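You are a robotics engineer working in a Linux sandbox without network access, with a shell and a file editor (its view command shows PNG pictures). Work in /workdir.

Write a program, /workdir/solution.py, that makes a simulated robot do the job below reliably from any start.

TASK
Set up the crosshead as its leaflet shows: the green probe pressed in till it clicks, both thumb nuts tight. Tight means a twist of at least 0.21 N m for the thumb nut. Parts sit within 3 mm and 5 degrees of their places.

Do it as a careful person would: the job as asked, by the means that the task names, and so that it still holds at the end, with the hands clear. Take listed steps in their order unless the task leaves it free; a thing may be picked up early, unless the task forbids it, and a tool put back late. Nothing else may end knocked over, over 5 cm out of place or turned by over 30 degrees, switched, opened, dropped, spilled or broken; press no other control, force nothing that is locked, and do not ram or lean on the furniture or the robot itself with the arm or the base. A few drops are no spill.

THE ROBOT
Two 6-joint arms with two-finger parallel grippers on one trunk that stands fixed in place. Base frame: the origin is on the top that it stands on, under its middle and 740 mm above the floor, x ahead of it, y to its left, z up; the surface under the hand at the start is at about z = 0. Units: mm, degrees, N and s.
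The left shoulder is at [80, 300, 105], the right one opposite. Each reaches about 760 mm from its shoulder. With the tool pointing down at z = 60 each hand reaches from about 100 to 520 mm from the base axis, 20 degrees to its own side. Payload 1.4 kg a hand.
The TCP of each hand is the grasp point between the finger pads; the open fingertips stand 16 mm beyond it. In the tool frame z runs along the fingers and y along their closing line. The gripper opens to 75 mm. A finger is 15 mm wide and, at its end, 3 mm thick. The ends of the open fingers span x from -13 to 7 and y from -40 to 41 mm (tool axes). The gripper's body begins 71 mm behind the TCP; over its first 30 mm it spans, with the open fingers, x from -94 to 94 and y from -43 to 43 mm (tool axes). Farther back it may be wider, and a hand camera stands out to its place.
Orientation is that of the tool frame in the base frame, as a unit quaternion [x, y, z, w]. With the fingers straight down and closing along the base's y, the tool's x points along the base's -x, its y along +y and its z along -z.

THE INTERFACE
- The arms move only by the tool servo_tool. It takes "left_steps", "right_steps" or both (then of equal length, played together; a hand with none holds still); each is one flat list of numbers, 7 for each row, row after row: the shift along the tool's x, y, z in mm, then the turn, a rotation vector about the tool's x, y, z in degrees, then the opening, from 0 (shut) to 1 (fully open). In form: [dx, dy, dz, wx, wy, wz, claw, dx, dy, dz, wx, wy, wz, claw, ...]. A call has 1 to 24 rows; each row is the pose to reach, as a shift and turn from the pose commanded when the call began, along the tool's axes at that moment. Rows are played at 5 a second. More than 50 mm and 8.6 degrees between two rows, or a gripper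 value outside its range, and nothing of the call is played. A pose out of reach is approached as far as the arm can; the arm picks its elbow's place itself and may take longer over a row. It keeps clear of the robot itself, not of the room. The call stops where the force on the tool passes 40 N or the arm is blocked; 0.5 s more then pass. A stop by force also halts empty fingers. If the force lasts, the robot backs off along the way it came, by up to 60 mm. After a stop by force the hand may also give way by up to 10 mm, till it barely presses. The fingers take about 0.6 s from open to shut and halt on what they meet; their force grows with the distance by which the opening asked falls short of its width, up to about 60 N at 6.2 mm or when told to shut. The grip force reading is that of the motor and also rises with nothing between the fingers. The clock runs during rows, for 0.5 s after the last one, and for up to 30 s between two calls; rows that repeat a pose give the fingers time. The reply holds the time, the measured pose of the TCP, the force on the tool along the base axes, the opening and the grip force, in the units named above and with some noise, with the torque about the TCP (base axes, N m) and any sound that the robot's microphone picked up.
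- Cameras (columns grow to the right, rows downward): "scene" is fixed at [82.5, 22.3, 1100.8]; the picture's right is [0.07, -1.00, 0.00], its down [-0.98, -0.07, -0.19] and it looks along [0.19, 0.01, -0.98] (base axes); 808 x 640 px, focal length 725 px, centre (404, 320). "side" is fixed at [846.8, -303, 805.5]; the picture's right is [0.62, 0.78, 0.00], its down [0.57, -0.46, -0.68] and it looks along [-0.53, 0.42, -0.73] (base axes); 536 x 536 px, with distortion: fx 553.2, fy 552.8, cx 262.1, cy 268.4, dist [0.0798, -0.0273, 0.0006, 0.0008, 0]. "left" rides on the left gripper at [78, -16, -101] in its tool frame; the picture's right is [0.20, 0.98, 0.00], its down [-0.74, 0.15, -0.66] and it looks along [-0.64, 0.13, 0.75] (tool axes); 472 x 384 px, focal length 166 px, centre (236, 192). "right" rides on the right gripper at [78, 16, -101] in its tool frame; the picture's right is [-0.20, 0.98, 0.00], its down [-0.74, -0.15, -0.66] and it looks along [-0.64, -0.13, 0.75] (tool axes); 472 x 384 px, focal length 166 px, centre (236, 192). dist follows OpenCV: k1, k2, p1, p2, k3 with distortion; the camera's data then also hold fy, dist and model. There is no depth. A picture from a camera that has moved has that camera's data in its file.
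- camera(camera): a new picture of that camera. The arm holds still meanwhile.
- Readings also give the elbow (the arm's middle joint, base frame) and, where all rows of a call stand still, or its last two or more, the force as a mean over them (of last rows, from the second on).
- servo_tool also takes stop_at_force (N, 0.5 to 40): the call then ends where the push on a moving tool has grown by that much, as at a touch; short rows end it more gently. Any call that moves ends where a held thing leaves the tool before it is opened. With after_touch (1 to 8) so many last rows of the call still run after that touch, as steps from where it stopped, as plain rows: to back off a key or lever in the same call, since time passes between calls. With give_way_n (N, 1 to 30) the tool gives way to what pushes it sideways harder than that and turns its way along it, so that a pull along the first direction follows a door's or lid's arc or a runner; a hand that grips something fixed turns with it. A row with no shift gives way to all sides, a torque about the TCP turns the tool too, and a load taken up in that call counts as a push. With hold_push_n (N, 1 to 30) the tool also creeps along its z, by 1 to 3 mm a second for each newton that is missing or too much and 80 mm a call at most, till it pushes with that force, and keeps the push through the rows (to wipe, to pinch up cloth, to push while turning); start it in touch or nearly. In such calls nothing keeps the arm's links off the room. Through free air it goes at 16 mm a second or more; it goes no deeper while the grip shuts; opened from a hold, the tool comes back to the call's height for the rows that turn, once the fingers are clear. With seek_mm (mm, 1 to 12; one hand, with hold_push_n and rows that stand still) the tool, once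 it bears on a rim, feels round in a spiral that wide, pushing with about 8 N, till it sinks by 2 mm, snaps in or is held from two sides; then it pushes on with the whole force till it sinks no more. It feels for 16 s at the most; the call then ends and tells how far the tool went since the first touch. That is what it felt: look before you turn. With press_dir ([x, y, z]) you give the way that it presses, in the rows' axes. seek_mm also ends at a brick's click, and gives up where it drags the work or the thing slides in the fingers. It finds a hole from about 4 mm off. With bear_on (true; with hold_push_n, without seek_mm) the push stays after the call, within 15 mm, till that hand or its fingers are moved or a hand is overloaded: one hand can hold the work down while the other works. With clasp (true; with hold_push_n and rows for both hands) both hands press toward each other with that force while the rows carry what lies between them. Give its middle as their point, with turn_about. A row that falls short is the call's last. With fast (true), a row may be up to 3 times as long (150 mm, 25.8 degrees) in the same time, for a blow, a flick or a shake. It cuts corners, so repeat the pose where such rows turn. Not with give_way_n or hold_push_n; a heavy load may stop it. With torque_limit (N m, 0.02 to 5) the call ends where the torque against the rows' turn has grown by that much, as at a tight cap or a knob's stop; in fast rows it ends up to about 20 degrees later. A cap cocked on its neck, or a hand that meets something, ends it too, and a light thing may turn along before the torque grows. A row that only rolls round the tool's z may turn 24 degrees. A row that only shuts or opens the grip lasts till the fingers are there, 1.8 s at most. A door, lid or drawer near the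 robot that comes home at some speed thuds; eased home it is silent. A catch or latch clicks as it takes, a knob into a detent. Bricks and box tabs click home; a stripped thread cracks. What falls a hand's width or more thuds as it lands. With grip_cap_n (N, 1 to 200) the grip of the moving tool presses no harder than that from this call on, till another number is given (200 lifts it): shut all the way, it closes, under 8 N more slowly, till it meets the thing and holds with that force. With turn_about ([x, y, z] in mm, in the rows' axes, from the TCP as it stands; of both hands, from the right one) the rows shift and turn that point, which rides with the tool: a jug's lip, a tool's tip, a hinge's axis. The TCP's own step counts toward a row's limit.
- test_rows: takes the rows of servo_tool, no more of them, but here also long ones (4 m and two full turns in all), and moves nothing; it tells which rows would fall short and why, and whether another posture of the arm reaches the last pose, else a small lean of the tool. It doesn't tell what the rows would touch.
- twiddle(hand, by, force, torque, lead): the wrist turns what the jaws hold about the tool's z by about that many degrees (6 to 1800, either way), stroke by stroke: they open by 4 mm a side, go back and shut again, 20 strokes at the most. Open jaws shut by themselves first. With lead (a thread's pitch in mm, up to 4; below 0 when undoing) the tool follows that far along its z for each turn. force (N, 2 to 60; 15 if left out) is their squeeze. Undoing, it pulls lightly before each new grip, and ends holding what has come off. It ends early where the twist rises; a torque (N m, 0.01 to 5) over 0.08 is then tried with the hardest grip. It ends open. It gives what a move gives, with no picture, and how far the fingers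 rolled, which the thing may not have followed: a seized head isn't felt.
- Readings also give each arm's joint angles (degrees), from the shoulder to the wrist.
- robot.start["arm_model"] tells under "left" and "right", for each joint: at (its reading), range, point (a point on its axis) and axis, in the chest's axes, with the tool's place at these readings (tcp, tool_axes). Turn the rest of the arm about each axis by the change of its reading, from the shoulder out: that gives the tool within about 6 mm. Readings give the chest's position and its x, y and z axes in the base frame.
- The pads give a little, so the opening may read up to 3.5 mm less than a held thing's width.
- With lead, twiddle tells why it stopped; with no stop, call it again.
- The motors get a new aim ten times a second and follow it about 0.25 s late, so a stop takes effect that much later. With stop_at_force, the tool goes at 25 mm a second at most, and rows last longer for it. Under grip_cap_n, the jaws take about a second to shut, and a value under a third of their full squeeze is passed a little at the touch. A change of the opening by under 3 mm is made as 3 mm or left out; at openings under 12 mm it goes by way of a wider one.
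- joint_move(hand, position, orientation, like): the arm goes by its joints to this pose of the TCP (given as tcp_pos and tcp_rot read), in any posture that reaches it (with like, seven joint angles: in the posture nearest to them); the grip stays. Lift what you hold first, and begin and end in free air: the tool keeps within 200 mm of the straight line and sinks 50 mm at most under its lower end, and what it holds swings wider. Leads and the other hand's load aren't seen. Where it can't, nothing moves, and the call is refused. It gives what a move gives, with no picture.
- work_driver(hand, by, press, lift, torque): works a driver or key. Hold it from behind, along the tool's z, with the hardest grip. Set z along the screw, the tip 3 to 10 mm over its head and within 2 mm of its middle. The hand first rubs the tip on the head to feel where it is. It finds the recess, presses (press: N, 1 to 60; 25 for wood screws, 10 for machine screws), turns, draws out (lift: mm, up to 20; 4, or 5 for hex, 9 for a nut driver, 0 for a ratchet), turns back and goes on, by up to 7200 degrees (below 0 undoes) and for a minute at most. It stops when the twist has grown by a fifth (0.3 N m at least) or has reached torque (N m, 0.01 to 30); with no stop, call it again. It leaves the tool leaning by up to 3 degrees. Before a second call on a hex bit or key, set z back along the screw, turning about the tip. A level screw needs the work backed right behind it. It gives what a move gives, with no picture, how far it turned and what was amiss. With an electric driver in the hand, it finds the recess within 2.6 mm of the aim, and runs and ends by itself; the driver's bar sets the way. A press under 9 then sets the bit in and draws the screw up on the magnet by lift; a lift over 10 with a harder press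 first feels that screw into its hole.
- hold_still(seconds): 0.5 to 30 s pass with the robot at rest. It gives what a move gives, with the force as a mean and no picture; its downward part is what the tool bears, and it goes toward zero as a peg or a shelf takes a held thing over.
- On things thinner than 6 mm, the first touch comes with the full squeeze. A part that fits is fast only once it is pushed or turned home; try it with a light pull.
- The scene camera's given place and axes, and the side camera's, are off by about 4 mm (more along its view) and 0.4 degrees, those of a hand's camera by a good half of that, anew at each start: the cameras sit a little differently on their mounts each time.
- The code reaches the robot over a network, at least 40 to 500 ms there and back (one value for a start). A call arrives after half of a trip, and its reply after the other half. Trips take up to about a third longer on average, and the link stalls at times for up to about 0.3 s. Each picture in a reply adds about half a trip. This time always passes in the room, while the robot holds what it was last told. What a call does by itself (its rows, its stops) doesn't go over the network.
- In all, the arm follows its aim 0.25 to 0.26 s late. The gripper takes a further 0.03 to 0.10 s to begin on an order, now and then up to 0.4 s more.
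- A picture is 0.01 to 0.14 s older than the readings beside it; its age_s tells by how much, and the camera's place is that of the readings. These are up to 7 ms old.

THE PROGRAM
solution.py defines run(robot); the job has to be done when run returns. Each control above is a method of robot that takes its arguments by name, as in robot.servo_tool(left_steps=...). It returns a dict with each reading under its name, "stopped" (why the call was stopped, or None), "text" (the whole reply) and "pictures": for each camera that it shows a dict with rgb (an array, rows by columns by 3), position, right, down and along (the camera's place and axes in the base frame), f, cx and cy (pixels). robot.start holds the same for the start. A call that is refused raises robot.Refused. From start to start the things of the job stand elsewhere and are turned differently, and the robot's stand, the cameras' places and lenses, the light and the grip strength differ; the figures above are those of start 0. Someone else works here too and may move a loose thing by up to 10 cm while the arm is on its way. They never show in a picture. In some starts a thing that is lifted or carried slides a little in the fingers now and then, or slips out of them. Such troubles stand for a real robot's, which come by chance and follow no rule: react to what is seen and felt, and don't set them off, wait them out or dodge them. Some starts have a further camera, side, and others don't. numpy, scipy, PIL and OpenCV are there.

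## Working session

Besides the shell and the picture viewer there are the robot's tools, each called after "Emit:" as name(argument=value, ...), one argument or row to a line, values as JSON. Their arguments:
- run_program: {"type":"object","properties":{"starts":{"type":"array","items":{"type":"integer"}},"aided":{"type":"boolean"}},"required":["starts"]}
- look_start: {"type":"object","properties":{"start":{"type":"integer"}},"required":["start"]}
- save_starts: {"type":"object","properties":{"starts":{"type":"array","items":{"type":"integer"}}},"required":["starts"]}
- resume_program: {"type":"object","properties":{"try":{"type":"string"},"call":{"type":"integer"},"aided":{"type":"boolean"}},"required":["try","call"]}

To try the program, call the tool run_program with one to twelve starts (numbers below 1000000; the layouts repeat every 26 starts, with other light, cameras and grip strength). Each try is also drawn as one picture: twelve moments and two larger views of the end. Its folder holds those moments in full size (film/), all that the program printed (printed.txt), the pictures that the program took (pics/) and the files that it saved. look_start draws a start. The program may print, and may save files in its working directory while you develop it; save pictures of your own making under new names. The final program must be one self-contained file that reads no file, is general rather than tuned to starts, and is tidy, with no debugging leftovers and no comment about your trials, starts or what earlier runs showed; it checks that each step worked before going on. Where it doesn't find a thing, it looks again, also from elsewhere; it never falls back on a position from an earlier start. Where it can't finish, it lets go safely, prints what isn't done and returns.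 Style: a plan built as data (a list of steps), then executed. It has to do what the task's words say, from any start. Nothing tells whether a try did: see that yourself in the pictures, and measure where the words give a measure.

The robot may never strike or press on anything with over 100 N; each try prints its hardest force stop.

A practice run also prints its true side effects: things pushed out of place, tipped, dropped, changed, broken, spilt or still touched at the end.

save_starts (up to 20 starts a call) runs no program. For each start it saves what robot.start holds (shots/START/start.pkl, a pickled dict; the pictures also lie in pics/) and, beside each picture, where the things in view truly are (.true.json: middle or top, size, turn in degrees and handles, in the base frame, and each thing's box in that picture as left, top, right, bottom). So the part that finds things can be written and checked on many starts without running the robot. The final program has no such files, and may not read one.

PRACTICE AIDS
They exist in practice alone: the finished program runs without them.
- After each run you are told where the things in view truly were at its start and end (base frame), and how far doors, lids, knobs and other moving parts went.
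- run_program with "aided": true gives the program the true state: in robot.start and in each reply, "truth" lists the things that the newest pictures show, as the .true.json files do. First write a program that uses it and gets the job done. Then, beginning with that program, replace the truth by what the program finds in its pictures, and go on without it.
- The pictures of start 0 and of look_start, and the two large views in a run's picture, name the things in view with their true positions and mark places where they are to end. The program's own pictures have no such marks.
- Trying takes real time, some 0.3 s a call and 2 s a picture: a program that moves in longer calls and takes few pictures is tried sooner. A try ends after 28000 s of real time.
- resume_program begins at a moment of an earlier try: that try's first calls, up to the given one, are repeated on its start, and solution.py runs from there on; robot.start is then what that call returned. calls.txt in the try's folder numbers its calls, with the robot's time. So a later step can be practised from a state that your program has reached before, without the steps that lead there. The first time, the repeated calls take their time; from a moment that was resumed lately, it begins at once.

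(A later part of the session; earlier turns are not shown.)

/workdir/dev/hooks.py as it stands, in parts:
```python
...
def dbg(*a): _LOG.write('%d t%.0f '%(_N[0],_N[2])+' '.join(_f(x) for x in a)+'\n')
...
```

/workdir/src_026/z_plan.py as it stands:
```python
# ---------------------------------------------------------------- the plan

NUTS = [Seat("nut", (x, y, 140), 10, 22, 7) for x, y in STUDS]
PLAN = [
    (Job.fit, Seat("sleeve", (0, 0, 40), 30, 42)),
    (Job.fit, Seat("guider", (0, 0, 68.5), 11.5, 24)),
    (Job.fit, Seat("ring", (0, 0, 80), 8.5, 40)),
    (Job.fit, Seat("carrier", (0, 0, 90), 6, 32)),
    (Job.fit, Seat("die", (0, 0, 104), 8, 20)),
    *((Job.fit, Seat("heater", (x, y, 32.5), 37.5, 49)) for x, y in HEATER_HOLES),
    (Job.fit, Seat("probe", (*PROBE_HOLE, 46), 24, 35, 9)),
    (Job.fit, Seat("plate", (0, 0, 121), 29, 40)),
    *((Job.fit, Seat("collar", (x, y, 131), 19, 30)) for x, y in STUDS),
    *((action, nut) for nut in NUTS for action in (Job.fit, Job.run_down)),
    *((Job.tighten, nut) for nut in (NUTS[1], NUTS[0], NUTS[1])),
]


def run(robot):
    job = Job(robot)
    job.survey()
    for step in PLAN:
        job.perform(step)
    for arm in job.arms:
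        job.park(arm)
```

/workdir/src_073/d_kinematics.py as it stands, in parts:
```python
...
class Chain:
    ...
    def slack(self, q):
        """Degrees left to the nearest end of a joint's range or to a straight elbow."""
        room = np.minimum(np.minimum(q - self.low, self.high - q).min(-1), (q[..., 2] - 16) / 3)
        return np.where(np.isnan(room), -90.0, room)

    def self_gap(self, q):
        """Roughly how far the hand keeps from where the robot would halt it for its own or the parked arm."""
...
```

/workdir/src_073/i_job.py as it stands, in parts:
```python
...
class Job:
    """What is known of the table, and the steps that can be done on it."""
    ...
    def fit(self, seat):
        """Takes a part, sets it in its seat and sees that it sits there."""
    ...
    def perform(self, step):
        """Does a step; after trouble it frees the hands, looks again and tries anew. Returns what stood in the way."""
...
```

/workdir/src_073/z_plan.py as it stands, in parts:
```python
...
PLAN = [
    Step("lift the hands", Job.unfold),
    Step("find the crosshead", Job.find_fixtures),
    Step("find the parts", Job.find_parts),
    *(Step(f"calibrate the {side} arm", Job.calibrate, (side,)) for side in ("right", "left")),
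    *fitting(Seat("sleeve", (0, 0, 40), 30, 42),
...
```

```bash
cd /workdir; sed -n 420,750p src/i_job.py
```

```text
        order = np.argsort(norm(places - self.block.place, axis=1) - 3 * np.minimum(room, 80))
        return places[order[room[order] > 25]]

    # ------------------------------------------------------------ taking and placing

    def take(self, hold):
        arm, thing = hold.arm, hold.thing
        width, rise = GRIPS[thing.kind][0], lift_height(thing)
        dbg("hold", thing.kind, arm.side, hold.cost, "tilt", round(np.degrees(np.arctan2(hold.grip[0, 2], -hold.grip[2, 2]))), carry(hold.grip, TIP * UP), *[round(bearing(s[:, 1]) - 90) for s in (hold.take, hold.put) if s is not None], "bank", hold.take[2, 1])
        stance = inverse(thing.T) @ hold.take
        self.close_in(arm, thing, lambda: holding(thing.T @ stance, hold.grip), width + 16, rise)
        T = holding(thing.T @ stance, hold.grip)
        arm.settle(raised(T, rise - 6), tolerance=1.5)
        arm.line(raised(T, 4), 6)
        arm.settle(T, tolerance=1)
        dbg("at grasp", untwist(inverse(T) @ arm.pose), arm.force)
        arm.set_opening(0, grip_cap_n=200)
        dbg("shut", arm.width, arm.reply[arm.side + "_finger_force"], untwist(inverse(T) @ arm.pose), arm.force)
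        if not width - 4.5 < arm.width < width + 1.5:
            raise Trouble(f"the fingers missed the {thing.kind}")
        self.origins.setdefault(thing.kind, thing.place)
        grip = inverse(arm.pose) @ thing.T @ stance
        arm.held, arm.grip = thing, shifted(grip, (0, -carry(grip, GRIPS[thing.kind][1] * UP)[1], 0))
        arm.line(raised(arm.pose, rise), 8)
        self.check_grip(arm, arm.look())

    def let_go(self, arm, kind, rise):
        arm.held = None
        arm.set_opening(GRIPS[kind][0] + 8)
        arm.withdraw(rise)

    def set_down(self, arm, seat=None):
        """Stands the held part on a free place, if a seat is given on one from where it goes there with ease."""
        thing, rise = arm.held, lift_height(arm.held)
        seat = seat if seat and seat.kind == thing.kind else None
        places = thing.place[None] if thing.kind == "probe" and not lying(thing.T) else self.free_places(thing)
        places = places[norm(places - arm.chain.base, axis=1) < 690]
        places = places[::len(places) // 60 + 1] if upside_down(thing.T) else places[:60]
        banked = lattice(BANKS[:3], BANKS, [0])
        choices = [([STANDING], 0 * banked[:1]), ([STANDING], banked)]
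        if thing.kind == "heater" or lying(thing.T):
            sides = [resting(thing.kind, TUMBLES[thing.kind][0]) @ flat(0, 0, yaw) for yaw in (0, 180)]
            choices[thing.kind != "probe":] = (sides, 0 * banked[:1]), (sides, banked)
        if upside_down(thing.T):
            choices.append(([resting(thing.kind, 180)], banked))
        for rests, leans in choices:
            rests = (pose(about(2, np.arange(0, 360, 20.0)))[:, None] @ rests).reshape(-1, 1, 4, 4)
            ways = rests @ pose(Rotation.from_rotvec(leans, degrees=True).as_matrix())
            ways[..., 2, 3] = -(ways[..., 2, :3] @ thing.shape.hull.T).min(-1)
            stands = pose(p=places[:, None, None]) @ ways
            costs = rate(arm, stands @ inverse(arm.grip), GRIPS[thing.kind][0] + 8, rise, self.others(thing))
            costs += norm(leans, axis=1) / 2
            if np.isfinite(costs.min()):
                break
        options, rated = stands[costs < costs.min() + 4], []
        for T in (T for T in options[::len(options) // 30 + 1] if arm.reaches(T @ inverse(arm.grip))):
            thing.T = at_rest(thing.kind, T)
            onward = seat and self.best_hold([thing], seat, fine=False)
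            rated.append((onward.cost if onward else 99 * bool(seat), len(rated), T))
            if rated[-1][0] < 9:
                break
        if not rated:
            raise Trouble(f"no place to set the {thing.kind} down")
        T = min(rated)[2]
        dbg("set down", T[:3, 3], bearing(T[:, 0]), [r[0] for r in rated])
        self.travel(arm, raised(T, rise) @ inverse(arm.grip))
        self.check_grip(arm, arm.look())
        arm.settle(raised(T, rise - 8) @ inverse(arm.grip), arm.grip[:3, 3])
        arm.line(raised(T, 4) @ inverse(arm.grip), 6)
        arm.line(raised(T, -3) @ inverse(arm.grip), 2, free=False)
        arm.bear(carry(arm.pose, TIP * UP) * (1, 1, 0), 1.5)
        thing.T, thing.shape = at_rest(thing.kind, shifted(T, (arm.foot - T[:3, 3]) * (1, 1, 0))), shape_of(thing.kind, T)
        self.let_go(arm, thing.kind, rise)
        if lying(thing.T):
            self.examine(thing)

    def blocker(self, thing):
        """A hold on the loose neighbour that keeps the hands from a part, if there is one."""
        near = [t for t in self.others(thing) if not t.fixed and t.kind != "probe" and norm(t.place - thing.place) < 130]
        for neighbour in sorted(near, key=lambda t: norm(t.place - thing.place)):
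            self.things.remove(neighbour)
            freed = self.choose([thing])
            self.things.append(neighbour)
            if hold := freed and self.choose([neighbour]):
                return hold
        return None

    def ways_out(self, thing):
        """The directions from a part that no hand can take to places where one could, the nearest first."""
        headings = list(range(0, 360, 30))
        for reach in (25, 50, 80):
            found, T = [], thing.T
            for heading in headings:
                thing.T = shifted(T, reach * about(2, heading)[:, 0])
                hold = distance(thing.place + 7 * UP, self.others(thing)) > 15 and self.best_hold([thing], None, fine=True)
                found += [(hold.cost, heading)] if hold else []
            thing.T = T
            for _, heading in sorted(found):
                headings.remove(heading)
                yield heading
        inward = min((arm.chain.base - thing.place for arm in self.arms), key=norm)
        yield bearing(inward if norm(inward) > 330 else -inward)

    def best_stroke(self, thing):
        """The arm and the tool's poses that draw a part toward a better place."""
        for heading in self.ways_out(thing):
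            options = []
            for depth in (5, 2.5, 1):
                for arm, slant in itertools.product(self.arms, (0, 25, -25, 50, -50)):
                    cost, way = rake_stroke(arm, thing, about(2, heading + slant)[:, 0], depth, self.others(thing))
                    options.append((cost / np.cos(np.radians(slant)) ** 2, arm, way))
                cost, arm, way = min(options, key=lambda o: o[0])
                if cost < 70:
                    break
            if np.isfinite(cost):
                dbg("stroke", cost, heading)
                return arm, way
        for arm in self.arms:
            arm.failures.clear()
        self.doubts.append(thing)
        raise Trouble(f"the {thing.kind} is out of reach")

    def rake(self, thing):
        """Draws a part along, with the shut fingertips behind it."""
        arm, way = self.best_stroke(thing)
        dbg("rake", arm.side, bearing(way[2, :3, 3] - way[0, :3, 3]), way[0, :3, 2], way[0, :3, 1])
        way, rise = inverse(thing.T) @ way, max(thing.top, 14)
        self.close_in(arm, thing, lambda: thing.T @ way[0], 20, rise)
        arm.set_opening(0, grip_cap_n=10)
        arm.settle(raised(thing.T @ way[0], rise - 4), tolerance=1)
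        for T in thing.T @ way:
            arm.line(raised(T, -6), 2, rest=1, free=False)
            dbg("dragged", arm.pose[:3, 3] - T[:3, 3])
        arm.withdraw(rise + 10)
        self.find_parts(thing.kind)

    def next_hold(self, things, seat, impatient):
        """A hold that brings one of some like parts to its seat or, if that is hard, a part to a better place."""
        direct = self.choose(things, seat)
        if direct and (direct.cost < 1.5 * EASY or seat.kind == "probe" or impatient):
            return direct
        relay = self.choose(things)
        if direct and (not relay or direct.cost < relay.cost + 12):
            return direct
        return relay or self.blocker(things[0])

    def fetch(self, seat):
        """Takes up a part for a seat, after setting it down elsewhere or drawing it nearer if need be."""
        for moves in range(12):
            things = self.loose(seat.kind)
            if not things:
                self.doubts = []
                raise Trouble(f"no {seat.kind} is in sight")
            with contextlib.suppress(Misjudged):
                if not (hold := self.next_hold(things, seat, moves > 3)):
                    self.rake(things[0])
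                    continue
                self.take(hold)
                if hold.put is not None:
                    return hold
                self.set_down(hold.arm, seat)
        raise Trouble(f"no way to bring the {seat.kind} to its seat")

    def stays_behind(self, arm):
        """Draws a part back from its seat; returns whether it has left the fingers there instead."""
        if arm.held:
            with contextlib.suppress(Trouble):
                arm.withdraw(20)
        return not arm.held

    def fit(self, seat):
        """Takes a part, sets it in its seat and sees that it sits there."""
        hold = self.fetch(seat)
        arm, thing = hold.arm, hold.thing
        try:
            Insertion(self, seat, hold).run()
        except Trouble:
            if norm(arm.foot - seat.frame(self.block.T)[:3, 3]) > seat.rise + 15 or not self.stays_behind(arm):
                raise
        thing.T, self.seated[seat] = raised(seat.frame(self.block.T), seat.rest), thing
        self.let_go(arm, seat.kind, seat.rise - seat.rest + 5)
        self.check(seat)
        self.turned[seat] = 0

    def check(self, seat):
        """Sees with the nearer hand's camera that a part sits in its seat; one that does not is loose again."""
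        thing, frame = self.seated[seat], seat.frame(self.block.T)
        arm = min(self.arms, key=lambda arm: norm((arm.pose - frame)[:3, 3]))
        height = self.confirm(arm, seat, seat.rest)
        thing.fixed = height < seat.rest + 3.5
        if not thing.fixed:
            self.seated.pop(seat).T = raised(frame, height)
            raise Trouble(f"the {seat.kind} stands too high")

    def pushing(self, seat):
        """The arm, and its tool's pose in the seat's frame, that push a part's top straight down with shut fingertips."""
        frame, options = seat.frame(self.block.T), []
        top = carry(frame, SHAPES[seat.kind].height * UP)
        for arm in self.arms:
            R = tool_turn(np.arange(-5, 36, 5.0)[:, None], bearing(top - arm.chain.base))
            R = (R @ about(2, np.arange(-115, 116, 5.0))).reshape(-1, 3, 3)
            lowest_point = TIP * UP - (5, 2.5, 0) * np.tanh(R[:, 2] / 0.2)
            tools = pose(R, top - np.einsum("nij,nj->ni", R, lowest_point))
            costs = rate(arm, tools, 0, 30, self.others(self.seated[seat])) + 12 * norm(R[:, :2, 2], axis=1)
            costs += np.maximum(12 - arm.chain.slack(arm.posture(tools)), 0)
            costs += np.nan_to_num(np.maximum(10 - arm.chain.self_gap(arm.posture(raised(tools, -60))), 0) / 2, nan=20)
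            options.append((costs.min(), arm, inverse(frame) @ tools[costs.argmin()]))
        cost, arm, tool = min(options, key=lambda o: o[0])
        if np.isinf(cost):
            raise Trouble(f"no hand gets at the {seat.kind}'s top")
        dbg("pushing", arm.side, cost, arm.posture(frame @ tool), (frame @ tool)[:3, 2])
        return arm, tool

    def press(self, seat):
        """Presses a part home, harder and harder till it clicks."""
        if not any(arm.sounds & CLICKS for arm in self.arms):
            arm, tool = self.pushing(seat)
            self.clear_way(arm)
            self.travel(arm, raised(seat.frame(self.block.T) @ tool, seat.rest + 20), 30)
            frame = raised(seat.frame(self.see_block(arm)[1]), seat.rest)
            arm.set_opening(0, grip_cap_n=30)
            arm.settle(raised(frame @ tool, 4))
            arm.line(raised(frame @ tool, -3), 2, free=False)
            top = carry(frame, SHAPES[seat.kind].height * UP)
            for force in (*range(6, 32, 4), *range(33, 52, 3)):
                if arm.sounds & CLICKS or arm.bear(top, force):
                    break
                dbg("pressed", force, carry(arm.pose, TIP * UP) - top, arm.load(top), arm.force)
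            if not arm.guessing:
                arm.bear(top, 1)
            arm.withdraw(35)
            arm.set_opening(30)
            if not arm.sounds & CLICKS and self.confirm(arm, seat, 0) > 2:
                raise Trouble(f"the {seat.kind} does not click")
        self.seated[seat].T = seat.frame(self.block.T)

    # ------------------------------------------------------------ turning the nuts

    def strokes(self, seat):
        """The arm, the tilt and the headings, clockwise, of the longest stroke that turns a nut."""
        place, tilts, found = seat.frame(self.block.T)[:3, 3] - NUT_GRIP * UP, np.arange(-10, 46, 5.0), []
        for arm in self.arms:
            headings = bearing(place - arm.chain.base) + np.arange(110, -111, -5.0)
            costs = rate(arm, grasp("nut", place, tilts[:, None], headings), 46, 4, self.others(self.seated[seat]))
            for tilt, row in zip(tilts, costs):
                for able, run in itertools.groupby(zip(row < 12, headings), key=lambda pair: pair[0]):
                    run = [heading for _, heading in run]
                    found += [(min(5 * len(run), 165) - 2 * abs(tilt), arm, tilt, run)] * int(able and len(run) > 6)
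        if not found:
            raise Trouble("no way to turn the nut")
        _, arm, tilt, run = max(found, key=lambda f: f[0])
        spare = max(len(run) - 33, 0) // 2
        return arm, tilt, run[spare], run[-1 - spare]

    def straddle(self, seat):
        """Sets open fingers round a nut."""
        arm, tilt, first, last = self.strokes(seat)
        dbg("strokes", arm.side, tilt, first, last)
        self.clear_way(arm)
        middle = (first + last) / 2
        above = raised(grasp("nut", seat.frame(self.block.T)[:3, 3], tilt + np.arange(0, 25, 5.0), middle), 23)
        self.travel(arm, above[np.argmax(arm.chain.slack(arm.posture(above)) > 3)], 46)
        place = seat.frame(self.see_block(arm)[1])[:3, 3] - NUT_GRIP * UP
        arm.line(grasp("nut", place, tilt, middle), 6)
        return Wrench(arm, place, tilt, first, last)

    def run_down(self, seat):
        """Screws a nut down till it almost touches, so that the plate stays level."""
        wrench, needed = self.straddle(seat), (seat.rest - 0.5) / PITCH * 360
        while (left := needed - self.turned[seat]) > 10 and wrench.regrip(20):
            self.turned[seat] += max(wrench.turn(left, 14), 10)
            self.drag.setdefault(seat, []).append(wrench.twist)
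            dbg("stroke", self.turned[seat], wrench.arm.width, wrench.twist, wrench.arm.reply[wrench.arm.side + "_wrist_torque"][2])
        self.seated[seat].T = seat.frame(self.block.T)
        wrench.leave()
        if (height := self.confirm(wrench.arm, seat, 0)) > 4:
            self.turned[seat] = (seat.rest - height) / PITCH * 360
            raise Trouble("the nut has not run down")

    def tighten(self, seat):
        """Turns a nut on till it holds the full twist without giving way."""
        wrench, drag = self.straddle(seat), np.clip(np.median(self.drag.get(seat, [0.1])), 0.05, 0.2)
        while self.turned[seat] < 2.5 * seat.rest / PITCH * 360:
            if wrench.tighten(drag):
                return wrench.leave()
            self.turned[seat] += wrench.first - wrench.last
        raise Trouble("the nut does not come tight")

    # ------------------------------------------------------------ running the plan

    def free_hands(self, seat=None):
        """Sets down what a hand still holds, and draws the open hands up from the work."""
        for arm in self.arms:
            if arm.pose[2, 3] > 270 and not arm.held:
                continue
            arm.failures.append(arm.pose)
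            if arm.held and arm.width > GRIPS[arm.held.kind][0] - 6:
                arm.withdraw(45)
                self.set_down(arm, seat)
            else:
                arm.held = None
                arm.set_opening(arm.width + 14)
                arm.withdraw(40)

    def perform(self, step):
        """Does a step; after trouble it frees the hands, looks again and tries anew. Returns what stood in the way."""
        seat, trouble = next((a for a in step.arguments if isinstance(a, Seat)), None), None
        for _ in range(14):
            try:
                if trouble and self.block:
                    self.free_hands(seat)
                    if seat and seat not in self.seated:
                        self.upset.add(seat.kind)
                        self.find_parts(seat.kind)
                if seat and seat not in self.seated and step.action is not Job.fit:
                    self.fit(seat)
                step.action(self, *step.arguments)
                return None
            except (Trouble, self.robot.Refused, ValueError) as error:
                dbg("TROUBLE", error, *[__import__("traceback").format_exc()] * isinstance(error, ValueError))
                trouble = str(error)
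        return trouble

    def withdraw(self):
        """Leaves the table with empty hands, as far as that can be done safely."""
        for action in (self.free_hands, self.clear_way):
            with contextlib.suppress(Trouble, self.robot.Refused, ValueError):
                action()
```

```bash
cd /workdir; cat src/h_work.py src/z_plan.py; cat dev/build.py
```

```text
# ---------------------------------------------------------------- seating parts and turning nuts

PECKS = [(0, 0), (0, 0), (1.3, 0), (-1.3, 0), (0, 1.1), (0, -1.1), (2.6, 0), (-2.6, 0), (0, 0),
         (1.3, 1.1), (-1.3, -1.1), (1.3, -1.1), (-1.3, 1.1), (4, 0), (-4, 0)]
CLICKS = {"snap", "click"}
PITCH = 1.25    # of the studs' thread
NUT_GRIP = 7.0  # how much lower than for carrying a nut is gripped for turning
TIGHT = 0.45    # N m, well over the least that is asked, as it is felt through the joints


@dataclass(frozen=True)
class Seat:
    """Where a part belongs in the block's frame. The other heights count from there."""

    kind: str
    place: tuple
    entry: float       # where the part meets its hole or stud
    rise: float        # where it hangs clear over everything
    rest: float = 0.0  # where it comes to rest before it is pressed or screwed home
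    drop: float = 0.0  # where it is let go, if a push would tip what it rests on

    def frame(self, block):
        return block @ flat(*self.place[:2], 90, self.place[2])


@dataclass
class Hold:
    """A way to move a part: the arm, the tool's pose in the part's frame, and the part's stance at either end."""

    cost: float
    arm: Arm
    thing: Thing
    grip: np.ndarray
    take: np.ndarray
    put: np.ndarray = None


class Insertion:
    """Brings a held part over its seat, finds the way in by light touches, and pushes it home."""

    def __init__(self, job, seat, hold):
        self.job, self.seat, self.arm, self.block = job, seat, hold.arm, job.block.T
        self.turn = pose(seat.frame(self.block)[:3, :3].T @ hold.put[:3, :3])
        self.drift = np.array([2.3 * hold.grip[0, 2], 0])  # a part that lands slides on, as the wrist gives

    @property
    def frame(self):
        return self.seat.frame(self.block) @ self.turn

    @property
    def foot(self):
        return carry(inverse(self.frame), self.arm.foot)

    def aim(self, x, y, height):
        return self.frame @ flat(x, y, 0, height) @ inverse(self.arm.grip)

    def look(self, learn=False):
        if self.arm.guessing:
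            raise Trouble(f"the hand met something over the {self.seat.kind}'s seat")
        view, self.block = self.job.see_block(self.arm, learn)
        return view

    def touch(self, spot, reach):
        """Comes down on a spot near the seat's axis, and follows the part down for as long as it sinks."""
        arm, seat, (x, y) = self.arm, self.seat, spot - self.drift
        if self.foot[2] < seat.entry + 2:
            arm.line(self.aim(*self.foot[:2], seat.entry + 5), 6, free=False)
        if norm(self.foot[:2] - (x, y)) > 1.5:
            arm.line(self.aim(x, y, seat.entry + 5))
        arm.settle(self.aim(x, y, seat.entry + 2.5), arm.grip[:3, 3])
        dbg("above", x, y, self.foot - seat.entry * UP)
        arm.line(self.aim(x, y, seat.entry - reach), 2, free=False)
        dbg("peck", self.foot - seat.entry * UP, arm.load(arm.foot))
        if self.foot[2] > seat.entry - 1:
            self.drift = np.clip(self.drift + 0.4 * (self.foot[:2] - spot - 0.4 * self.drift), -2.5, 2.5)
        for _ in range(8):
            before = self.foot[2]
            if before < 2 * seat.drop and seat.drop:
                break
            if seat.rest + 1 < before < seat.entry - 3.5:
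                stride = min(2 * (seat.entry - before), 20)
                arm.line(self.aim(*self.foot[:2], max(before - stride, seat.drop or seat.rest - 3)), 4, free=False)
            if before - self.foot[2] < 2:
                arm.bear(arm.foot, 5)
            dbg("sank", self.foot - seat.entry * UP, arm.load(arm.foot))
            if before - self.foot[2] < 0.7 or self.foot[2] < seat.rest - 8 or arm.guessing:
                break

    def run(self):
        """Ends with the part home, or so far in that it slides home once it is let go."""
        job, seat, arm = self.job, self.seat, self.arm
        job.travel(arm, self.aim(0, 0, seat.rise))
        job.check_grip(arm, self.look(learn=True))
        arm.line(self.aim(0, 0, seat.entry + 4), 4)
        self.look()
        # A shallow seat shows only by feel: against the height felt in the touch before, the first one beside it.
        shallow, rim = seat.entry - seat.rest < 4, -np.inf
        home = max(min(seat.rest + 3.5, (seat.rest + seat.entry) / 2), seat.entry - 7)
        for count, spot in enumerate(np.array([(0, 4.2)] * shallow + PECKS, float)):
            self.touch(spot, 3.5 if count else 4.5)
            sank = self.foot[2] < rim - 1.1
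            view = self.look()
            dbg("stopped at", self.foot, self.drift)
            if self.foot[2] < seat.rest - 6:
                raise Trouble(f"the {seat.kind} finds nothing to rest on")
            if sank if shallow else self.foot[2] < home:
                arm.bear(arm.foot, 1)
                return
            on_rim = abs(self.foot[2] - seat.entry) < 5
            job.check_grip(arm, view, self.frame[2, 3] + seat.entry + 0.7 if on_rim else None)
            rim = self.foot[2] if on_rim and abs(self.foot[2] - seat.entry) < 3 else -np.inf
            dbg("slid", self.foot - seat.entry * UP)
        raise Trouble(f"the {seat.kind} does not go in")


class Wrench:
    """A hand that stands over a nut and turns it in strokes about the upright, between two headings."""

    def __init__(self, arm, place, tilt, first, last):
        self.arm, self.place, self.tilt, self.first, self.last = arm, place, tilt, first, last
        self.middle, self.gripped = (first + last) / 2, False

    @property
    def heading(self):
        return self.middle + wrap(bearing(self.arm.pose[:, 1]) - 90 - self.middle)

    @property
    def twist(self):
        return -self.arm.load(self.place)[5]

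    def swing(self, heading, pace):
        headings = np.linspace(self.heading, heading, int(abs(heading - self.heading) / pace) + 2)[1:]
        return self.arm.follow(self.arm.posture(grasp("nut", self.place, self.tilt, headings)), free=False, fast=True)

    def swing_open(self, heading):
        self.arm.set_opening(46)
        self.arm.anchor()
        if self.swing(heading, 22):
            raise Trouble("the hand met something by the nut")

    def regrip(self, force):
        """Lets go, swings back, by whole flats of the nut if it can, and grips; returns whether it has the nut."""
        back = self.first + 2 - self.heading
        heading = self.heading + (back // 45 * 45 if self.gripped and back > 45 else back - 2)
        self.swing_open(heading)
        self.arm.settle(grasp("nut", self.place, self.tilt, heading), tolerance=1.5)
        self.gripped = True
        self.arm.set_opening(0, grip_cap_n=force)
        return 25 < self.arm.width < 32

    def turn(self, degrees, pace):
        """Turns clockwise as far as asked or as the stroke goes; returns how far."""
        before = self.heading
        self.swing(max(before - degrees, self.last), pace)
        return before - self.heading

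    def tighten(self, drag):
        """One stroke with the full grip; returns whether the twist beyond the joints' drag came to stay high."""
        if not self.regrip(200):
            raise Trouble("the fingers missed the nut")
        twists = [0.13] * 3
        while self.heading > self.last + 3 and min(twists[-3:]) < TIGHT and len(twists) < 150:
            if max(twists[-2:]) < 0.1:
                self.turn(12, 4)
            else:
                self.arm.bear(self.place, 0, drag + min(twists[-1] + 0.3, TIGHT + 0.2), rows=2)
            if self.arm.guessing:
                return twists[-1] > 0.75 * TIGHT
            twists.append(self.twist - drag)
            dbg("twist", self.heading, self.arm.width, twists[-1], self.arm.reply[self.arm.side + "_wrist_torque"][2])
        self.arm.bear(self.place)
        return min(twists[-3:]) >= TIGHT

    def leave(self):
        self.swing_open(self.middle)
        self.arm.withdraw(30)
# ---------------------------------------------------------------- the plan


@dataclass(frozen=True)
class Step:
    title: str
    action: object
    arguments: tuple = ()


def fitting(*seats):
    return [Step(f"fit the {seat.kind}", Job.fit, (seat,)) for seat in seats]


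PROBE = Seat("probe", (*PROBE_HOLE, 46), 24, 35, 15)
COLLARS = [Seat("collar", (x, y, 131), 19, 30, drop=4) for x, y in STUDS]
NUTS = [Seat("nut", (x, y, 140), 10, 22, 7) for x, y in STUDS]
PLAN = [
    Step("lift the hands", Job.unfold),
    Step("find the crosshead", Job.find_fixtures),
    Step("find the parts", Job.find_parts),
    *(Step(f"calibrate the {side} arm", Job.calibrate, (side,)) for side in ("right", "left")),
    *fitting(Seat("sleeve", (0, 0, 40), 30, 42),
             Seat("guider", (0, 0, 68.5), 11.5, 24),
             Seat("ring", (0, 0, 80), 8.5, 40),
             Seat("carrier", (0, 0, 90), 6, 32),
             Seat("die", (0, 0, 104), 8, 20),
             *(Seat("heater", (x, y, 32.5), 37.5, 49) for x, y in HEATER_HOLES),
             PROBE),
    Step("press the probe in", Job.press, (PROBE,)),
    *fitting(Seat("plate", (0, 0, 121), 29, 40), *COLLARS),
    *(step for collar, nut in zip(COLLARS, NUTS) for step in (
        Step("check the collar", Job.check, (collar,)), *fitting(nut), Step("run the nut down", Job.run_down, (nut,)))),
    *(Step("tighten the nut", Job.tighten, (nut,)) for nut in (NUTS[1], NUTS[0], NUTS[1])),
    Step("clear the hands", Job.clear_way),
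]


def run(robot):
    job = Job(robot)
    for done, step in enumerate(PLAN):
        if trouble := job.perform(step):
            job.withdraw()
            print(f"Stopped: {trouble}. Not done: {', '.join(left.title for left in PLAN[done:])}.")
            return
    print("The crosshead is set up.")
"""build.py [final | extra.py]"""
import glob,sys,re
src='\n\n\n'.join(open(f).read().strip('\n') for f in sorted(glob.glob('/workdir/src/*.py')))+'\n'
a=sys.argv[1] if len(sys.argv)>1 else ''
if a=='final': src=re.sub(r'(?m)^ *dbg(_fit)?\(.*\n','',src)
else: src="import os; os.environ['OMP_NUM_THREADS']=os.environ['OPENBLAS_NUM_THREADS']='1'\n"+src+'\n\n'+open('/workdir/dev/hooks.py').read()+(open(a).read() if a else '')
open('/workdir/solution.py','w').write(src); compile(src,'s','exec'); print(len(src.splitlines()),'lines')
```

```bash
cd /workdir; ls runs/073_start290/pics | head -60 | tr '\n' ' '; sed -n 120,260p runs/073_start290/calls.txt | tr '\n' ';'; cat src/d_kinematics.py
```

```text
000_left.json 000_left.png 000_right.json 000_right.png 000_scene.json 000_scene.png 000_side.json 000_side.png 005_scene.json 005_scene.png 009_scene.json 009_scene.png 013_scene.json 013_scene.png 017_scene.json 017_scene.png 018_side.json 018_side.png 022_scene.json 022_scene.png 026_right.json 026_right.png 029_right.json 029_right.png 031_right.json 031_right.png 034_right.json 034_right.png 036_right.json 036_right.png 039_right.json 039_right.png 046_left.json 046_left.png 048_left.json 048_left.png 051_left.json 051_left.png 054_left.json 054_left.png 056_left.json 056_left.png 059_left.json 059_left.png 078_right.json 078_right.png 080_right.json 080_right.png 087_right.json 087_right.png 090_right.json 090_right.png 092_right.json 092_right.png 1000_left.json 1000_left.png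 1006_left.json 1006_left.png 1010_left.json 1010_left.png 120 264.3 s servo_tool;121 265.3 s servo_tool;122 265.6 s camera;123 266.7 s servo_tool;124 267.7 s servo_tool;125 268.6 s servo_tool;126 269.6 s servo_tool;127 270.8 s servo_tool;128 272.5 s servo_tool;129 273.9 s servo_tool;130 275.1 s servo_tool;131 276.5 s servo_tool;132 282.7 s servo_tool;133 285.9 s servo_tool;134 291.6 s servo_tool;135 292.8 s servo_tool;136 293.1 s camera;137 295.7 s servo_tool;138 296.0 s camera;139 297.4 s servo_tool;140 298.5 s servo_tool;141 299.6 s servo_tool;142 301.2 s servo_tool;143 302.6 s servo_tool;144 302.9 s camera;145 307.5 s servo_tool;146 307.8 s camera;147 309.4 s servo_tool;148 309.7 s camera;149 310.8 s servo_tool;150 311.8 s servo_tool;151 312.7 s servo_tool;152 313.7 s servo_tool;153 315.1 s servo_tool;154 317.2 s servo_tool;155 317.6 s test_rows;156 318.3 s test_rows;157 318.6 s test_rows;158 319.4 s test_rows;159 319.6 s test_rows;160 320.4 s test_rows;161 320.7 s test_rows;162 321.5 s test_rows;163 321.8 s test_rows;164 322.5 s test_rows;165 322.8 s test_rows;166 323.5 s test_rows;167 323.8 s test_rows;168 324.6 s test_rows;169 326.0 s test_rows;170 326.9 s test_rows;171 328.2 s test_rows;172 329.1 s test_rows;173 329.9 s test_rows;174 331.9 s test_rows;175 332.9 s test_rows;176 333.8 s test_rows;177 334.2 s test_rows;178 335.1 s test_rows;179 335.4 s test_rows;180 336.2 s test_rows;181 337.1 s test_rows;182 338.0 s test_rows;183 338.9 s test_rows;184 339.8 s test_rows;185 340.7 s test_rows;186 341.8 s joint_move;187 345.8 s servo_tool;188 346.0 s camera;189 347.2 s servo_tool;190 348.2 s servo_tool;191 349.1 s servo_tool;192 350.3 s servo_tool;193 351.9 s servo_tool;194 353.2 s servo_tool;195 354.4 s servo_tool;196 355.8 s servo_tool;197 360.4 s servo_tool;198 365.6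 s servo_tool;199 365.9 s camera;200 372.9 s servo_tool;201 375.9 s servo_tool;202 376.1 s camera;203 380.7 s camera;204 390.4 s servo_tool;205 395.4 s servo_tool;206 395.7 s camera;207 404.2 s servo_tool;208 407.2 s servo_tool;209 407.5 s camera;210 411.6 s servo_tool;211 411.8 s camera;212 414.0 s test_rows;213 417.1 s servo_tool;214 417.5 s camera;215 419.6 s servo_tool;216 419.8 s camera;217 421.1 s servo_tool;218 422.4 s servo_tool;219 423.4 s servo_tool;220 425.1 s servo_tool;221 426.4 s servo_tool;222 426.7 s camera;223 431.1 s servo_tool;224 431.5 s camera;225 433.3 s servo_tool;226 433.5 s camera;227 434.7 s servo_tool;228 435.7 s servo_tool;229 436.6 s servo_tool;230 437.6 s servo_tool;231 438.6 s servo_tool;232 440.1 s servo_tool;233 442.0 s servo_tool;234 448.8 s joint_move;235 450.1 s servo_tool;236 453.8 s servo_tool;237 454.0 s camera;238 455.5 s servo_tool;239 456.7 s servo_tool;240 457.7 s servo_tool;241 458.6 s servo_tool;242 459.8 s servo_tool;243 461.3 s servo_tool;244 462.7 s servo_tool;245 463.9 s servo_tool;246 465.2 s servo_tool;247 470.9 s servo_tool;248 472.8 s servo_tool;249 478.1 s servo_tool;250 478.3 s camera;251 485.0 s servo_tool;252 488.0 s servo_tool;253 488.3 s camera;254 492.4 s camera;255 502.0 s servo_tool;256 507.0 s servo_tool;257 507.2 s camera;258 516.2 s servo_tool;259 518.9 s servo_tool;260 519.1 s camera;# ---------------------------------------------------------------- the arm's build

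SHOULDER_OUT, UPPER_ARM, FOREARM, WRIST = 20.0, 264.0, np.array([-60.0, 0.0, 245.0]), 74.0
HAND = np.array([44.05, 0.0, 166.3])
MOTOR = np.array([-68.0, 0.0, 71.0])  # the middle of the motor that stands out from the wrist
OPENING = 75.0
MOVING_JOINTS = [0, 1, 3, 4, 5, 6]


class Chain:
    """Forward and inverse kinematics of one arm, for one posture or many."""

    def __init__(self, start, side):
        model = start["arm_model"][side]
        self.sign = float(np.sign(model["axis"][0][2]))
        self.base = np.round([*model["point"][0][:2], start["chest position"][2]])
        self.range = np.array(model["range"])[MOVING_JOINTS].T
        self.low, self.high = self.range.copy()  # as far as plans may go

    def links(self, q):
        """The points of the shoulder, the elbow, the wrist and its motor, and the tool's pose."""
        q = np.moveaxis(np.asarray(q, float), -1, 0)
        turn = about(2, self.sign * q[0])
        shoulder = self.base + SHOULDER_OUT * turn[..., 0]
        elbow = shoulder + UPPER_ARM * (turn @ about(1, q[1]))[..., 2]
        wrist = elbow + turn @ about(1, q[1] + q[2]) @ FOREARM
        pitched = turn @ about(1, q[1] + q[2] + q[3])
        R = pitched @ about(0, self.sign * (q[4] - 90)) @ about(2, self.sign * q[5])
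        return shoulder, elbow, wrist, wrist + pitched @ MOTOR, pose(R, wrist + WRIST * pitched[..., 2] + R @ HAND)

    def forward(self, q):
        return self.links(q)[-1]

    def backward(self, T):
        """The joint angles for a tool pose; NaN where the arm is too short."""
        R = T[..., :3, :3]
        x, y, z = np.moveaxis(T[..., :3, 3] - R @ HAND - self.base, -1, 0)
        turn = np.degrees(np.arctan2(y, x))
        M = about(2, -turn) @ R
        yaw = np.degrees(np.arcsin(np.clip(-M[..., 1, 2], -1, 1)))
        pitch = (np.degrees(np.arctan2(M[..., 0, 2], M[..., 2, 2])) + 45) % 360 - 45
        rest = about(0, -yaw) @ about(1, -pitch) @ M
        roll = np.degrees(np.arctan2(rest[..., 1, 0], rest[..., 0, 0]))
        out = np.hypot(x, y) - SHOULDER_OUT - WRIST * np.sin(np.radians(pitch))
        up = z - WRIST * np.cos(np.radians(pitch))
        fore = norm(FOREARM)
        cosine = (out ** 2 + up ** 2 - UPPER_ARM ** 2 - fore ** 2) / (2 * UPPER_ARM * fore)
        bend = np.arccos(np.where(np.abs(cosine) < 1, cosine, np.nan))
        lean = np.degrees(np.arctan2(out, up) - np.arctan2(fore * np.sin(bend), UPPER_ARM + fore * np.cos(bend)))
        elbow = np.degrees(bend + np.arctan2(-FOREARM[0], FOREARM[2]))
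        return np.stack([self.sign * turn, lean, elbow, pitch - lean - elbow,
                         90 + self.sign * yaw, self.sign * roll], -1)

    def slack(self, q):
        """Degrees left to the nearest end of a joint's range or to a straight elbow."""
        room = np.minimum(np.minimum(q - self.low, self.high - q).min(-1), (q[..., 2] - 16) / 3)
        return np.where(np.isnan(room), -90.0, room)

    def self_gap(self, q):
        """Roughly how far the hand keeps from where the robot would halt it for its own or the parked arm."""
        shoulder, elbow, wrist, _, T = self.links(q)
        neighbour = self.base[:2] * (1, -1)
        gaps = [norm(wrist[..., :2] - neighbour, axis=-1) - 130]
        for x, y, z, radius in ((80, 18 * self.sign, -138, 41), (-34, 0, -82, 97)):
            centre = (T @ (x, y, z, 1))[..., :3]
            gaps += [to_segment(centre, shoulder, elbow) - radius - 35,
                     to_segment(centre, self.base * (1, 1, 0), self.base) - radius - 33,
                     norm(centre[..., :2], axis=-1) - radius, norm(centre[..., :2] - neighbour, axis=-1) - radius - 50]
        return np.min(gaps, 0)


TIP = 16.0
FINGER = np.array([(-66, -94, 13, 38), (-52, -94, 12, 30), (-40, -62, 11, 22), (-20, -38, 9, 14),
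                   (0, -20, 7.5, 7.5), (TIP, -6, 6.5, 3)])  # z, back edge, front edge, thickness
FINGER_EDGES = [((5.6, 2.7, 16), (6.1, 7.4, -12), 12), ((-5.2, 0, 16), (-19.2, 0, 0), 8),
                ((-19.2, 0, 0), (-26.9, 0, -12), 5), ((5.6, 0, 16), (5.6, 2.7, 16), 2), ((5.6, 0, 16), (-5.2, 0, 16), 4)]


class Jaws:
    """The palm and the fingers at some opening, as a shape in the tool's frame."""

    middle, reach = np.array([-35.0, 0.0, -45.0]), 110.0

    def __init__(self, opening):
        self.half = opening / 2

    @staticmethod
    def profile(z):
        return [np.interp(z, FINGER[:, 0], FINGER[:, k]) for k in (1, 2, 3)]

    def distance(self, points):
        x, y, z = np.moveaxis(points, -1, 0)
        back, front, thickness = self.profile(z)
        out = np.abs(y) - self.half
        across = np.where(z < FINGER[0, 0], np.abs(y) - 45, np.maximum(-out, out - thickness))
        return np.maximum.reduce([0.75 * (back - x), x - front, across, z - TIP, -100 - z])

    def spheres(self, camera_side):
        """Spheres (x, y, z, r) that hold the whole hand with its camera."""
        found = [(x, y, -86, 25) for x in (-76, -42, -8) for y in (-27, 0, 27)]
        found += [(6, y, -76, 12) for y in (-30, -10, 10, 30)]
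        found += [(-44, 0, -120, 38), (-44, 0, -160, 42), (70, 16 * camera_side, -108, 28)]
        found += [(x, 0.2 * x * camera_side, -114, 12) for x in (12, 30, 48)]
        for z in (14.5, 11, 6, 0, -7, -15, -25, -37, -51):
            back, front, thickness = self.profile(z)
            r = thickness / 2
            found += [(x, side * (self.half + r), z, r + (14.5 - z) / 20)
                      for x in np.linspace(back + r, front - r, 5) for side in (1, -1)]
        return np.array(found, float)


class Fingertips(Jaws):
    """The fingers' outline near their ends, as the hand's camera sees it."""

    def distance(self, points):
        return np.full(points.shape[:-1], 1e3)

    def edges(self, eye):
        points, tangents = [], []
        for (a, b, count), side in itertools.product(FINGER_EDGES, (1, -1)):
            a, b = (np.add((a, b), (0, self.half, 0)) * (1, side, 1))
            points.append(a + (np.arange(count)[:, None] + 0.5) / count * (b - a))
            tangents += [unit(b - a)] * count
        return np.vstack(points), np.array(tangents), np.zeros(len(tangents))


def tool_turn(tilt, heading):
    """The tool's axes with a level closing line, the fingers leaning by `tilt` toward `heading`."""
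    return about(2, heading) @ about(1, 180 - np.asarray(tilt, float))
```

```bash
cd /workdir; cat dev/hooks.py; cat > dev/e17.py <<'EOF'
def devrun(robot):
    job=Job(robot)
    for k in range(5): job.perform(PLAN[k])
    dbg('RANGE',job.arms[1].chain.range.tolist(),job.arms[1].chain.low,job.arms[1].chain.high)
    arm=job.arms[1]
    play=arm.play
    def p(aims,**o):
        r=play(aims,**o)
        dbg('   play',len(aims),'q',arm.q,'aim-q',arm.aim-arm.q,'bias',arm.bias,'slack',arm.chain.slack(arm.aim),'gap',arm.chain.self_gap(arm.aim),r,[k for k in arm.reply if k not in ('text','pictures') and not k.startswith(('left_','right_'))], arm.reply['right_joint angles'])
        return r
    arm.play=p
    try: job.fit(PLAN[5].arguments[0])
    except Trouble as e: dbg('TROUBLE',e, arm.reply['text'])
EOF
python dev/build.py dev/e17.py
```

```text
import time as _t, pickle as _pk, traceback as _tb
np.set_printoptions(precision=2,suppress=True,linewidth=220)
_LOG=open('log.txt','w',buffering=1); _N=[0,0,0.]; _T0=_t.time(); _FITS=[]
def _f(a):
    if isinstance(a,(float,np.floating)): return '%.2f'%a
    if isinstance(a,list): return '['+' '.join(_f(x) for x in a)+']'
    return str(a)
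def dbg(*a): _LOG.write('%d t%.0f '%(_N[0],_N[2])+' '.join(_f(x) for x in a)+'\n')
def dbg_fit(tag,view,shape,fit,others):
    _N[1]+=1; dbg('#%d'%_N[1],tag,'agree %.2f n %d'%(fit.agreement,fit.count))
    c=view.project(carry(fit.T,shape.middle+(UP*0 if shape is not BLOCK else UP*0))); d=norm(view.T[:3,3]-carry(fit.T,shape.middle)); half=float(np.clip(1.3*shape.reach*view.focal[0]/d,28,130)); k=160/half
    M=np.array([[k,0,k*(half-c[0])],[0,k,k*(half-c[1])]],float)
    im=cv2.warpAffine((255*(np.clip(view.rgb,0,255)/255)**.8).astype(np.uint8)[:,:,::-1].copy(),M,(320,320),flags=cv2.INTER_CUBIC)
    o=Outline(view,shape,fit.T,others)
    if len(o.points):
        for p in o.at(fit.T)[0]@M[:,:2].T+M[:,2]: cv2.circle(im,tuple(np.round(p*4).astype(int)),4,(0,0,255),-1,cv2.LINE_AA,2)
    cv2.putText(im,'%s %.2f'%(tag,fit.agreement),(3,314),0,.5,(0,255,255),1); cv2.imwrite('f%03d.jpg'%_N[1],im,[cv2.IMWRITE_JPEG_QUALITY,92])
    _FITS.append(dict(truth=_TR.get('now'),given=view.given,i=_N[1],call=_N[0],tag=tag,cam=view.T.copy(),T=fit.T.copy(),tool=view.hiders[0][1] if view.hiders else None,width=2*view.hiders[0][0].half if view.hiders else None,agree=fit.agreement))
_TR={}
_KEYS={'stopped','text','pictures','truth'}
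class _Robot:
    def __init__(s,r): s._r=r; s.start=r.start; s.Refused=r.Refused
    def __getattr__(s,n):
        f=getattr(s._r,n)
        def g(**k):
            r=f(**k); _N[0]+=1; _N[2]=r.get('clock',_N[2])
            if r.get('stopped'): dbg('STOPPED',r['stopped'])
            for key in r:
                if key not in _KEYS and key not in s.start and not any(w in key for w in ('mean force','joints allow','taken','stopped in','stops so far')) and n!='test_rows': dbg('KEY',n,key,str(r[key])[:200])
            if 'truth' in r and r.get('pictures'):
                _TR['now']=r['truth']
                for t in r['truth']:
                    old=[o for o in _TR.setdefault(t['name'],[]) if norm(np.subtract(o[:3],t['centre']))<2.5 and abs(o[3]-t['tilt'])<3]
                    if not old:
                        _TR[t['name']].append([*t['centre'],t['tilt']])
                        if _N[0]>3: dbg('TRUTH',t['name'],np.array(t['centre']),t['tilt'])
            return r
        return g
import sys as _sys, types as _ty
def _named(robot): return dict(SHAPES,BLOCK=BLOCK,RACK=RACK,POST=POST,LEAFLET=LEAFLET,ARM_BASE=ARM_BASE,robot=robot)
def _mod(): m=_ty.ModuleType(__name__); m.__dict__.update(globals()); _sys.modules[__name__]=m
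def _dump(job,name):
    _mod(); ids={id(v):k for k,v in _named(job.robot).items()}
    ids.update({id(a.reply):'reply' for a in job.arms})
    if job.table: ids[id(job.table)]='table'; ids[id(job.first_view)]='table'
    class P(_pk.Pickler):
        def persistent_id(s,o): return ids.get(id(o))
    P(open('state_%s.pkl'%name,'wb')).dump((job,_N[0])); dbg('STATE',name,'call',_N[0])
def _load(robot,path):
    _mod(); d=_named(robot); d['reply']=robot.start; d['table']=None
    class U(_pk.Unpickler):
        def persistent_load(s,k): return d[k]
    job,_N[0]=U(open(path,'rb')).load(); return job
_perform=Job.perform
def _perf(job,step):
    _dump(job,[i for i,x in enumerate(PLAN) if x is step][0]); return _perform(job,step)
Job.perform=_perf
_run=run
def run(robot):
    try: globals().get('devrun',_run)(_Robot(robot))
    except Exception: dbg(_tb.format_exc()); print(_tb.format_exc()[-400:])
    finally: _pk.dump(_FITS,open('fits.pkl','wb')); dbg('END real %.0f'%(_t.time()-_T0))
_vinit=View.__init__
def _vi(s,p,*a): _vinit(s,p,*a); s.given=np.array(p['position'])
View.__init__=_vi
_cal=Arm.calibrate
def _c(arm,*a): _cal(arm,*a); arm.sightings[-1].lag=arm.aim-arm.q; arm.sightings[-1].held=arm.held and arm.held.kind
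Arm.calibrate=_c
2413 lines
```

Emit:
run_program(
  starts=[290],
)

```text
start 290: the program ran to its end; ended at 152 s after 80 calls; force stops 0; side effects: xh sleeve is still touched; picture: runs/074_start290/film.png
truly, at the start (base frame, mm): flow sleeve middle [173.0, -169.0, 20.0], turned 45.0 degrees; brass guider middle [466.0, 116.0, 22.0], turned -100.0 degrees; melt ring middle [464.0, -92.0, 8.0], turned 154.0 degrees; die carrier middle [248.0, 129.0, 11.0], turned -57.0 degrees; nosed die middle [139.0, -50.0, 13.0], turned 78.0 degrees; clamp plate middle [488.0, -562.0, 5.0], turned -147.0 degrees; thrust collar middle [361.0, -53.0, 5.0], turned 89.0 degrees; thrust collar middle [313.0, -321.0, 5.0], turned -44.0 degrees; cartridge heater middle [170.0, -255.0, 29.0], turned -1.0 degrees; cartridge heater middle [353.0, -353.0, 29.0], turned 2.0 degrees; cartridge heater middle [542.0, -228.0, 29.0], turned -32.0 degrees; cartridge heater middle [261.0, -372.0, 29.0], turned 33.0 degrees; thumb nut middle [480.0, -208.0, 7.0], turned 173.0 degrees; thumb nut middle [524.0, -364.0, 7.0], turned 151.0 degrees; heat probe middle [470.0, -305.0, 45.0], turned -90.0 degrees; tooling clipboard middle [650.0, 305.0, 6.0], turned -83.0 degrees
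truly, at the end (base frame, mm): flow sleeve middle [326.0, -175.0, 109.0], turned 55.0 degrees; brass guider middle [466.0, 116.0, 22.0], turned -100.0 degrees; melt ring middle [464.0, -92.0, 8.0], turned 154.0 degrees; die carrier middle [248.0, 129.0, 11.0], turned -57.0 degrees; nosed die middle [139.0, -50.0, 13.0], turned 78.0 degrees; clamp plate middle [488.0, -562.0, 5.0], turned -147.0 degrees; thrust collar middle [361.0, -53.0, 5.0], turned 89.0 degrees; thrust collar middle [313.0, -321.0, 5.0], turned -44.0 degrees; cartridge heater middle [170.0, -255.0, 29.0], turned -1.0 degrees; cartridge heater middle [353.0, -353.0, 29.0], turned 2.0 degrees; cartridge heater middle [542.0, -228.0, 29.0], turned -32.0 degrees; cartridge heater middle [261.0, -372.0, 29.0], turned 33.0 degrees; thumb nut middle [480.0, -208.0, 7.0], turned 173.0 degrees; thumb nut middle [524.0, -364.0, 7.0], turned 151.0 degrees; heat probe middle [470.0, -305.0, 45.0], turned -90.0 degrees; crosshead leaflet middle [675.0, -166.0, 133.0], turned -90.0 degrees
```

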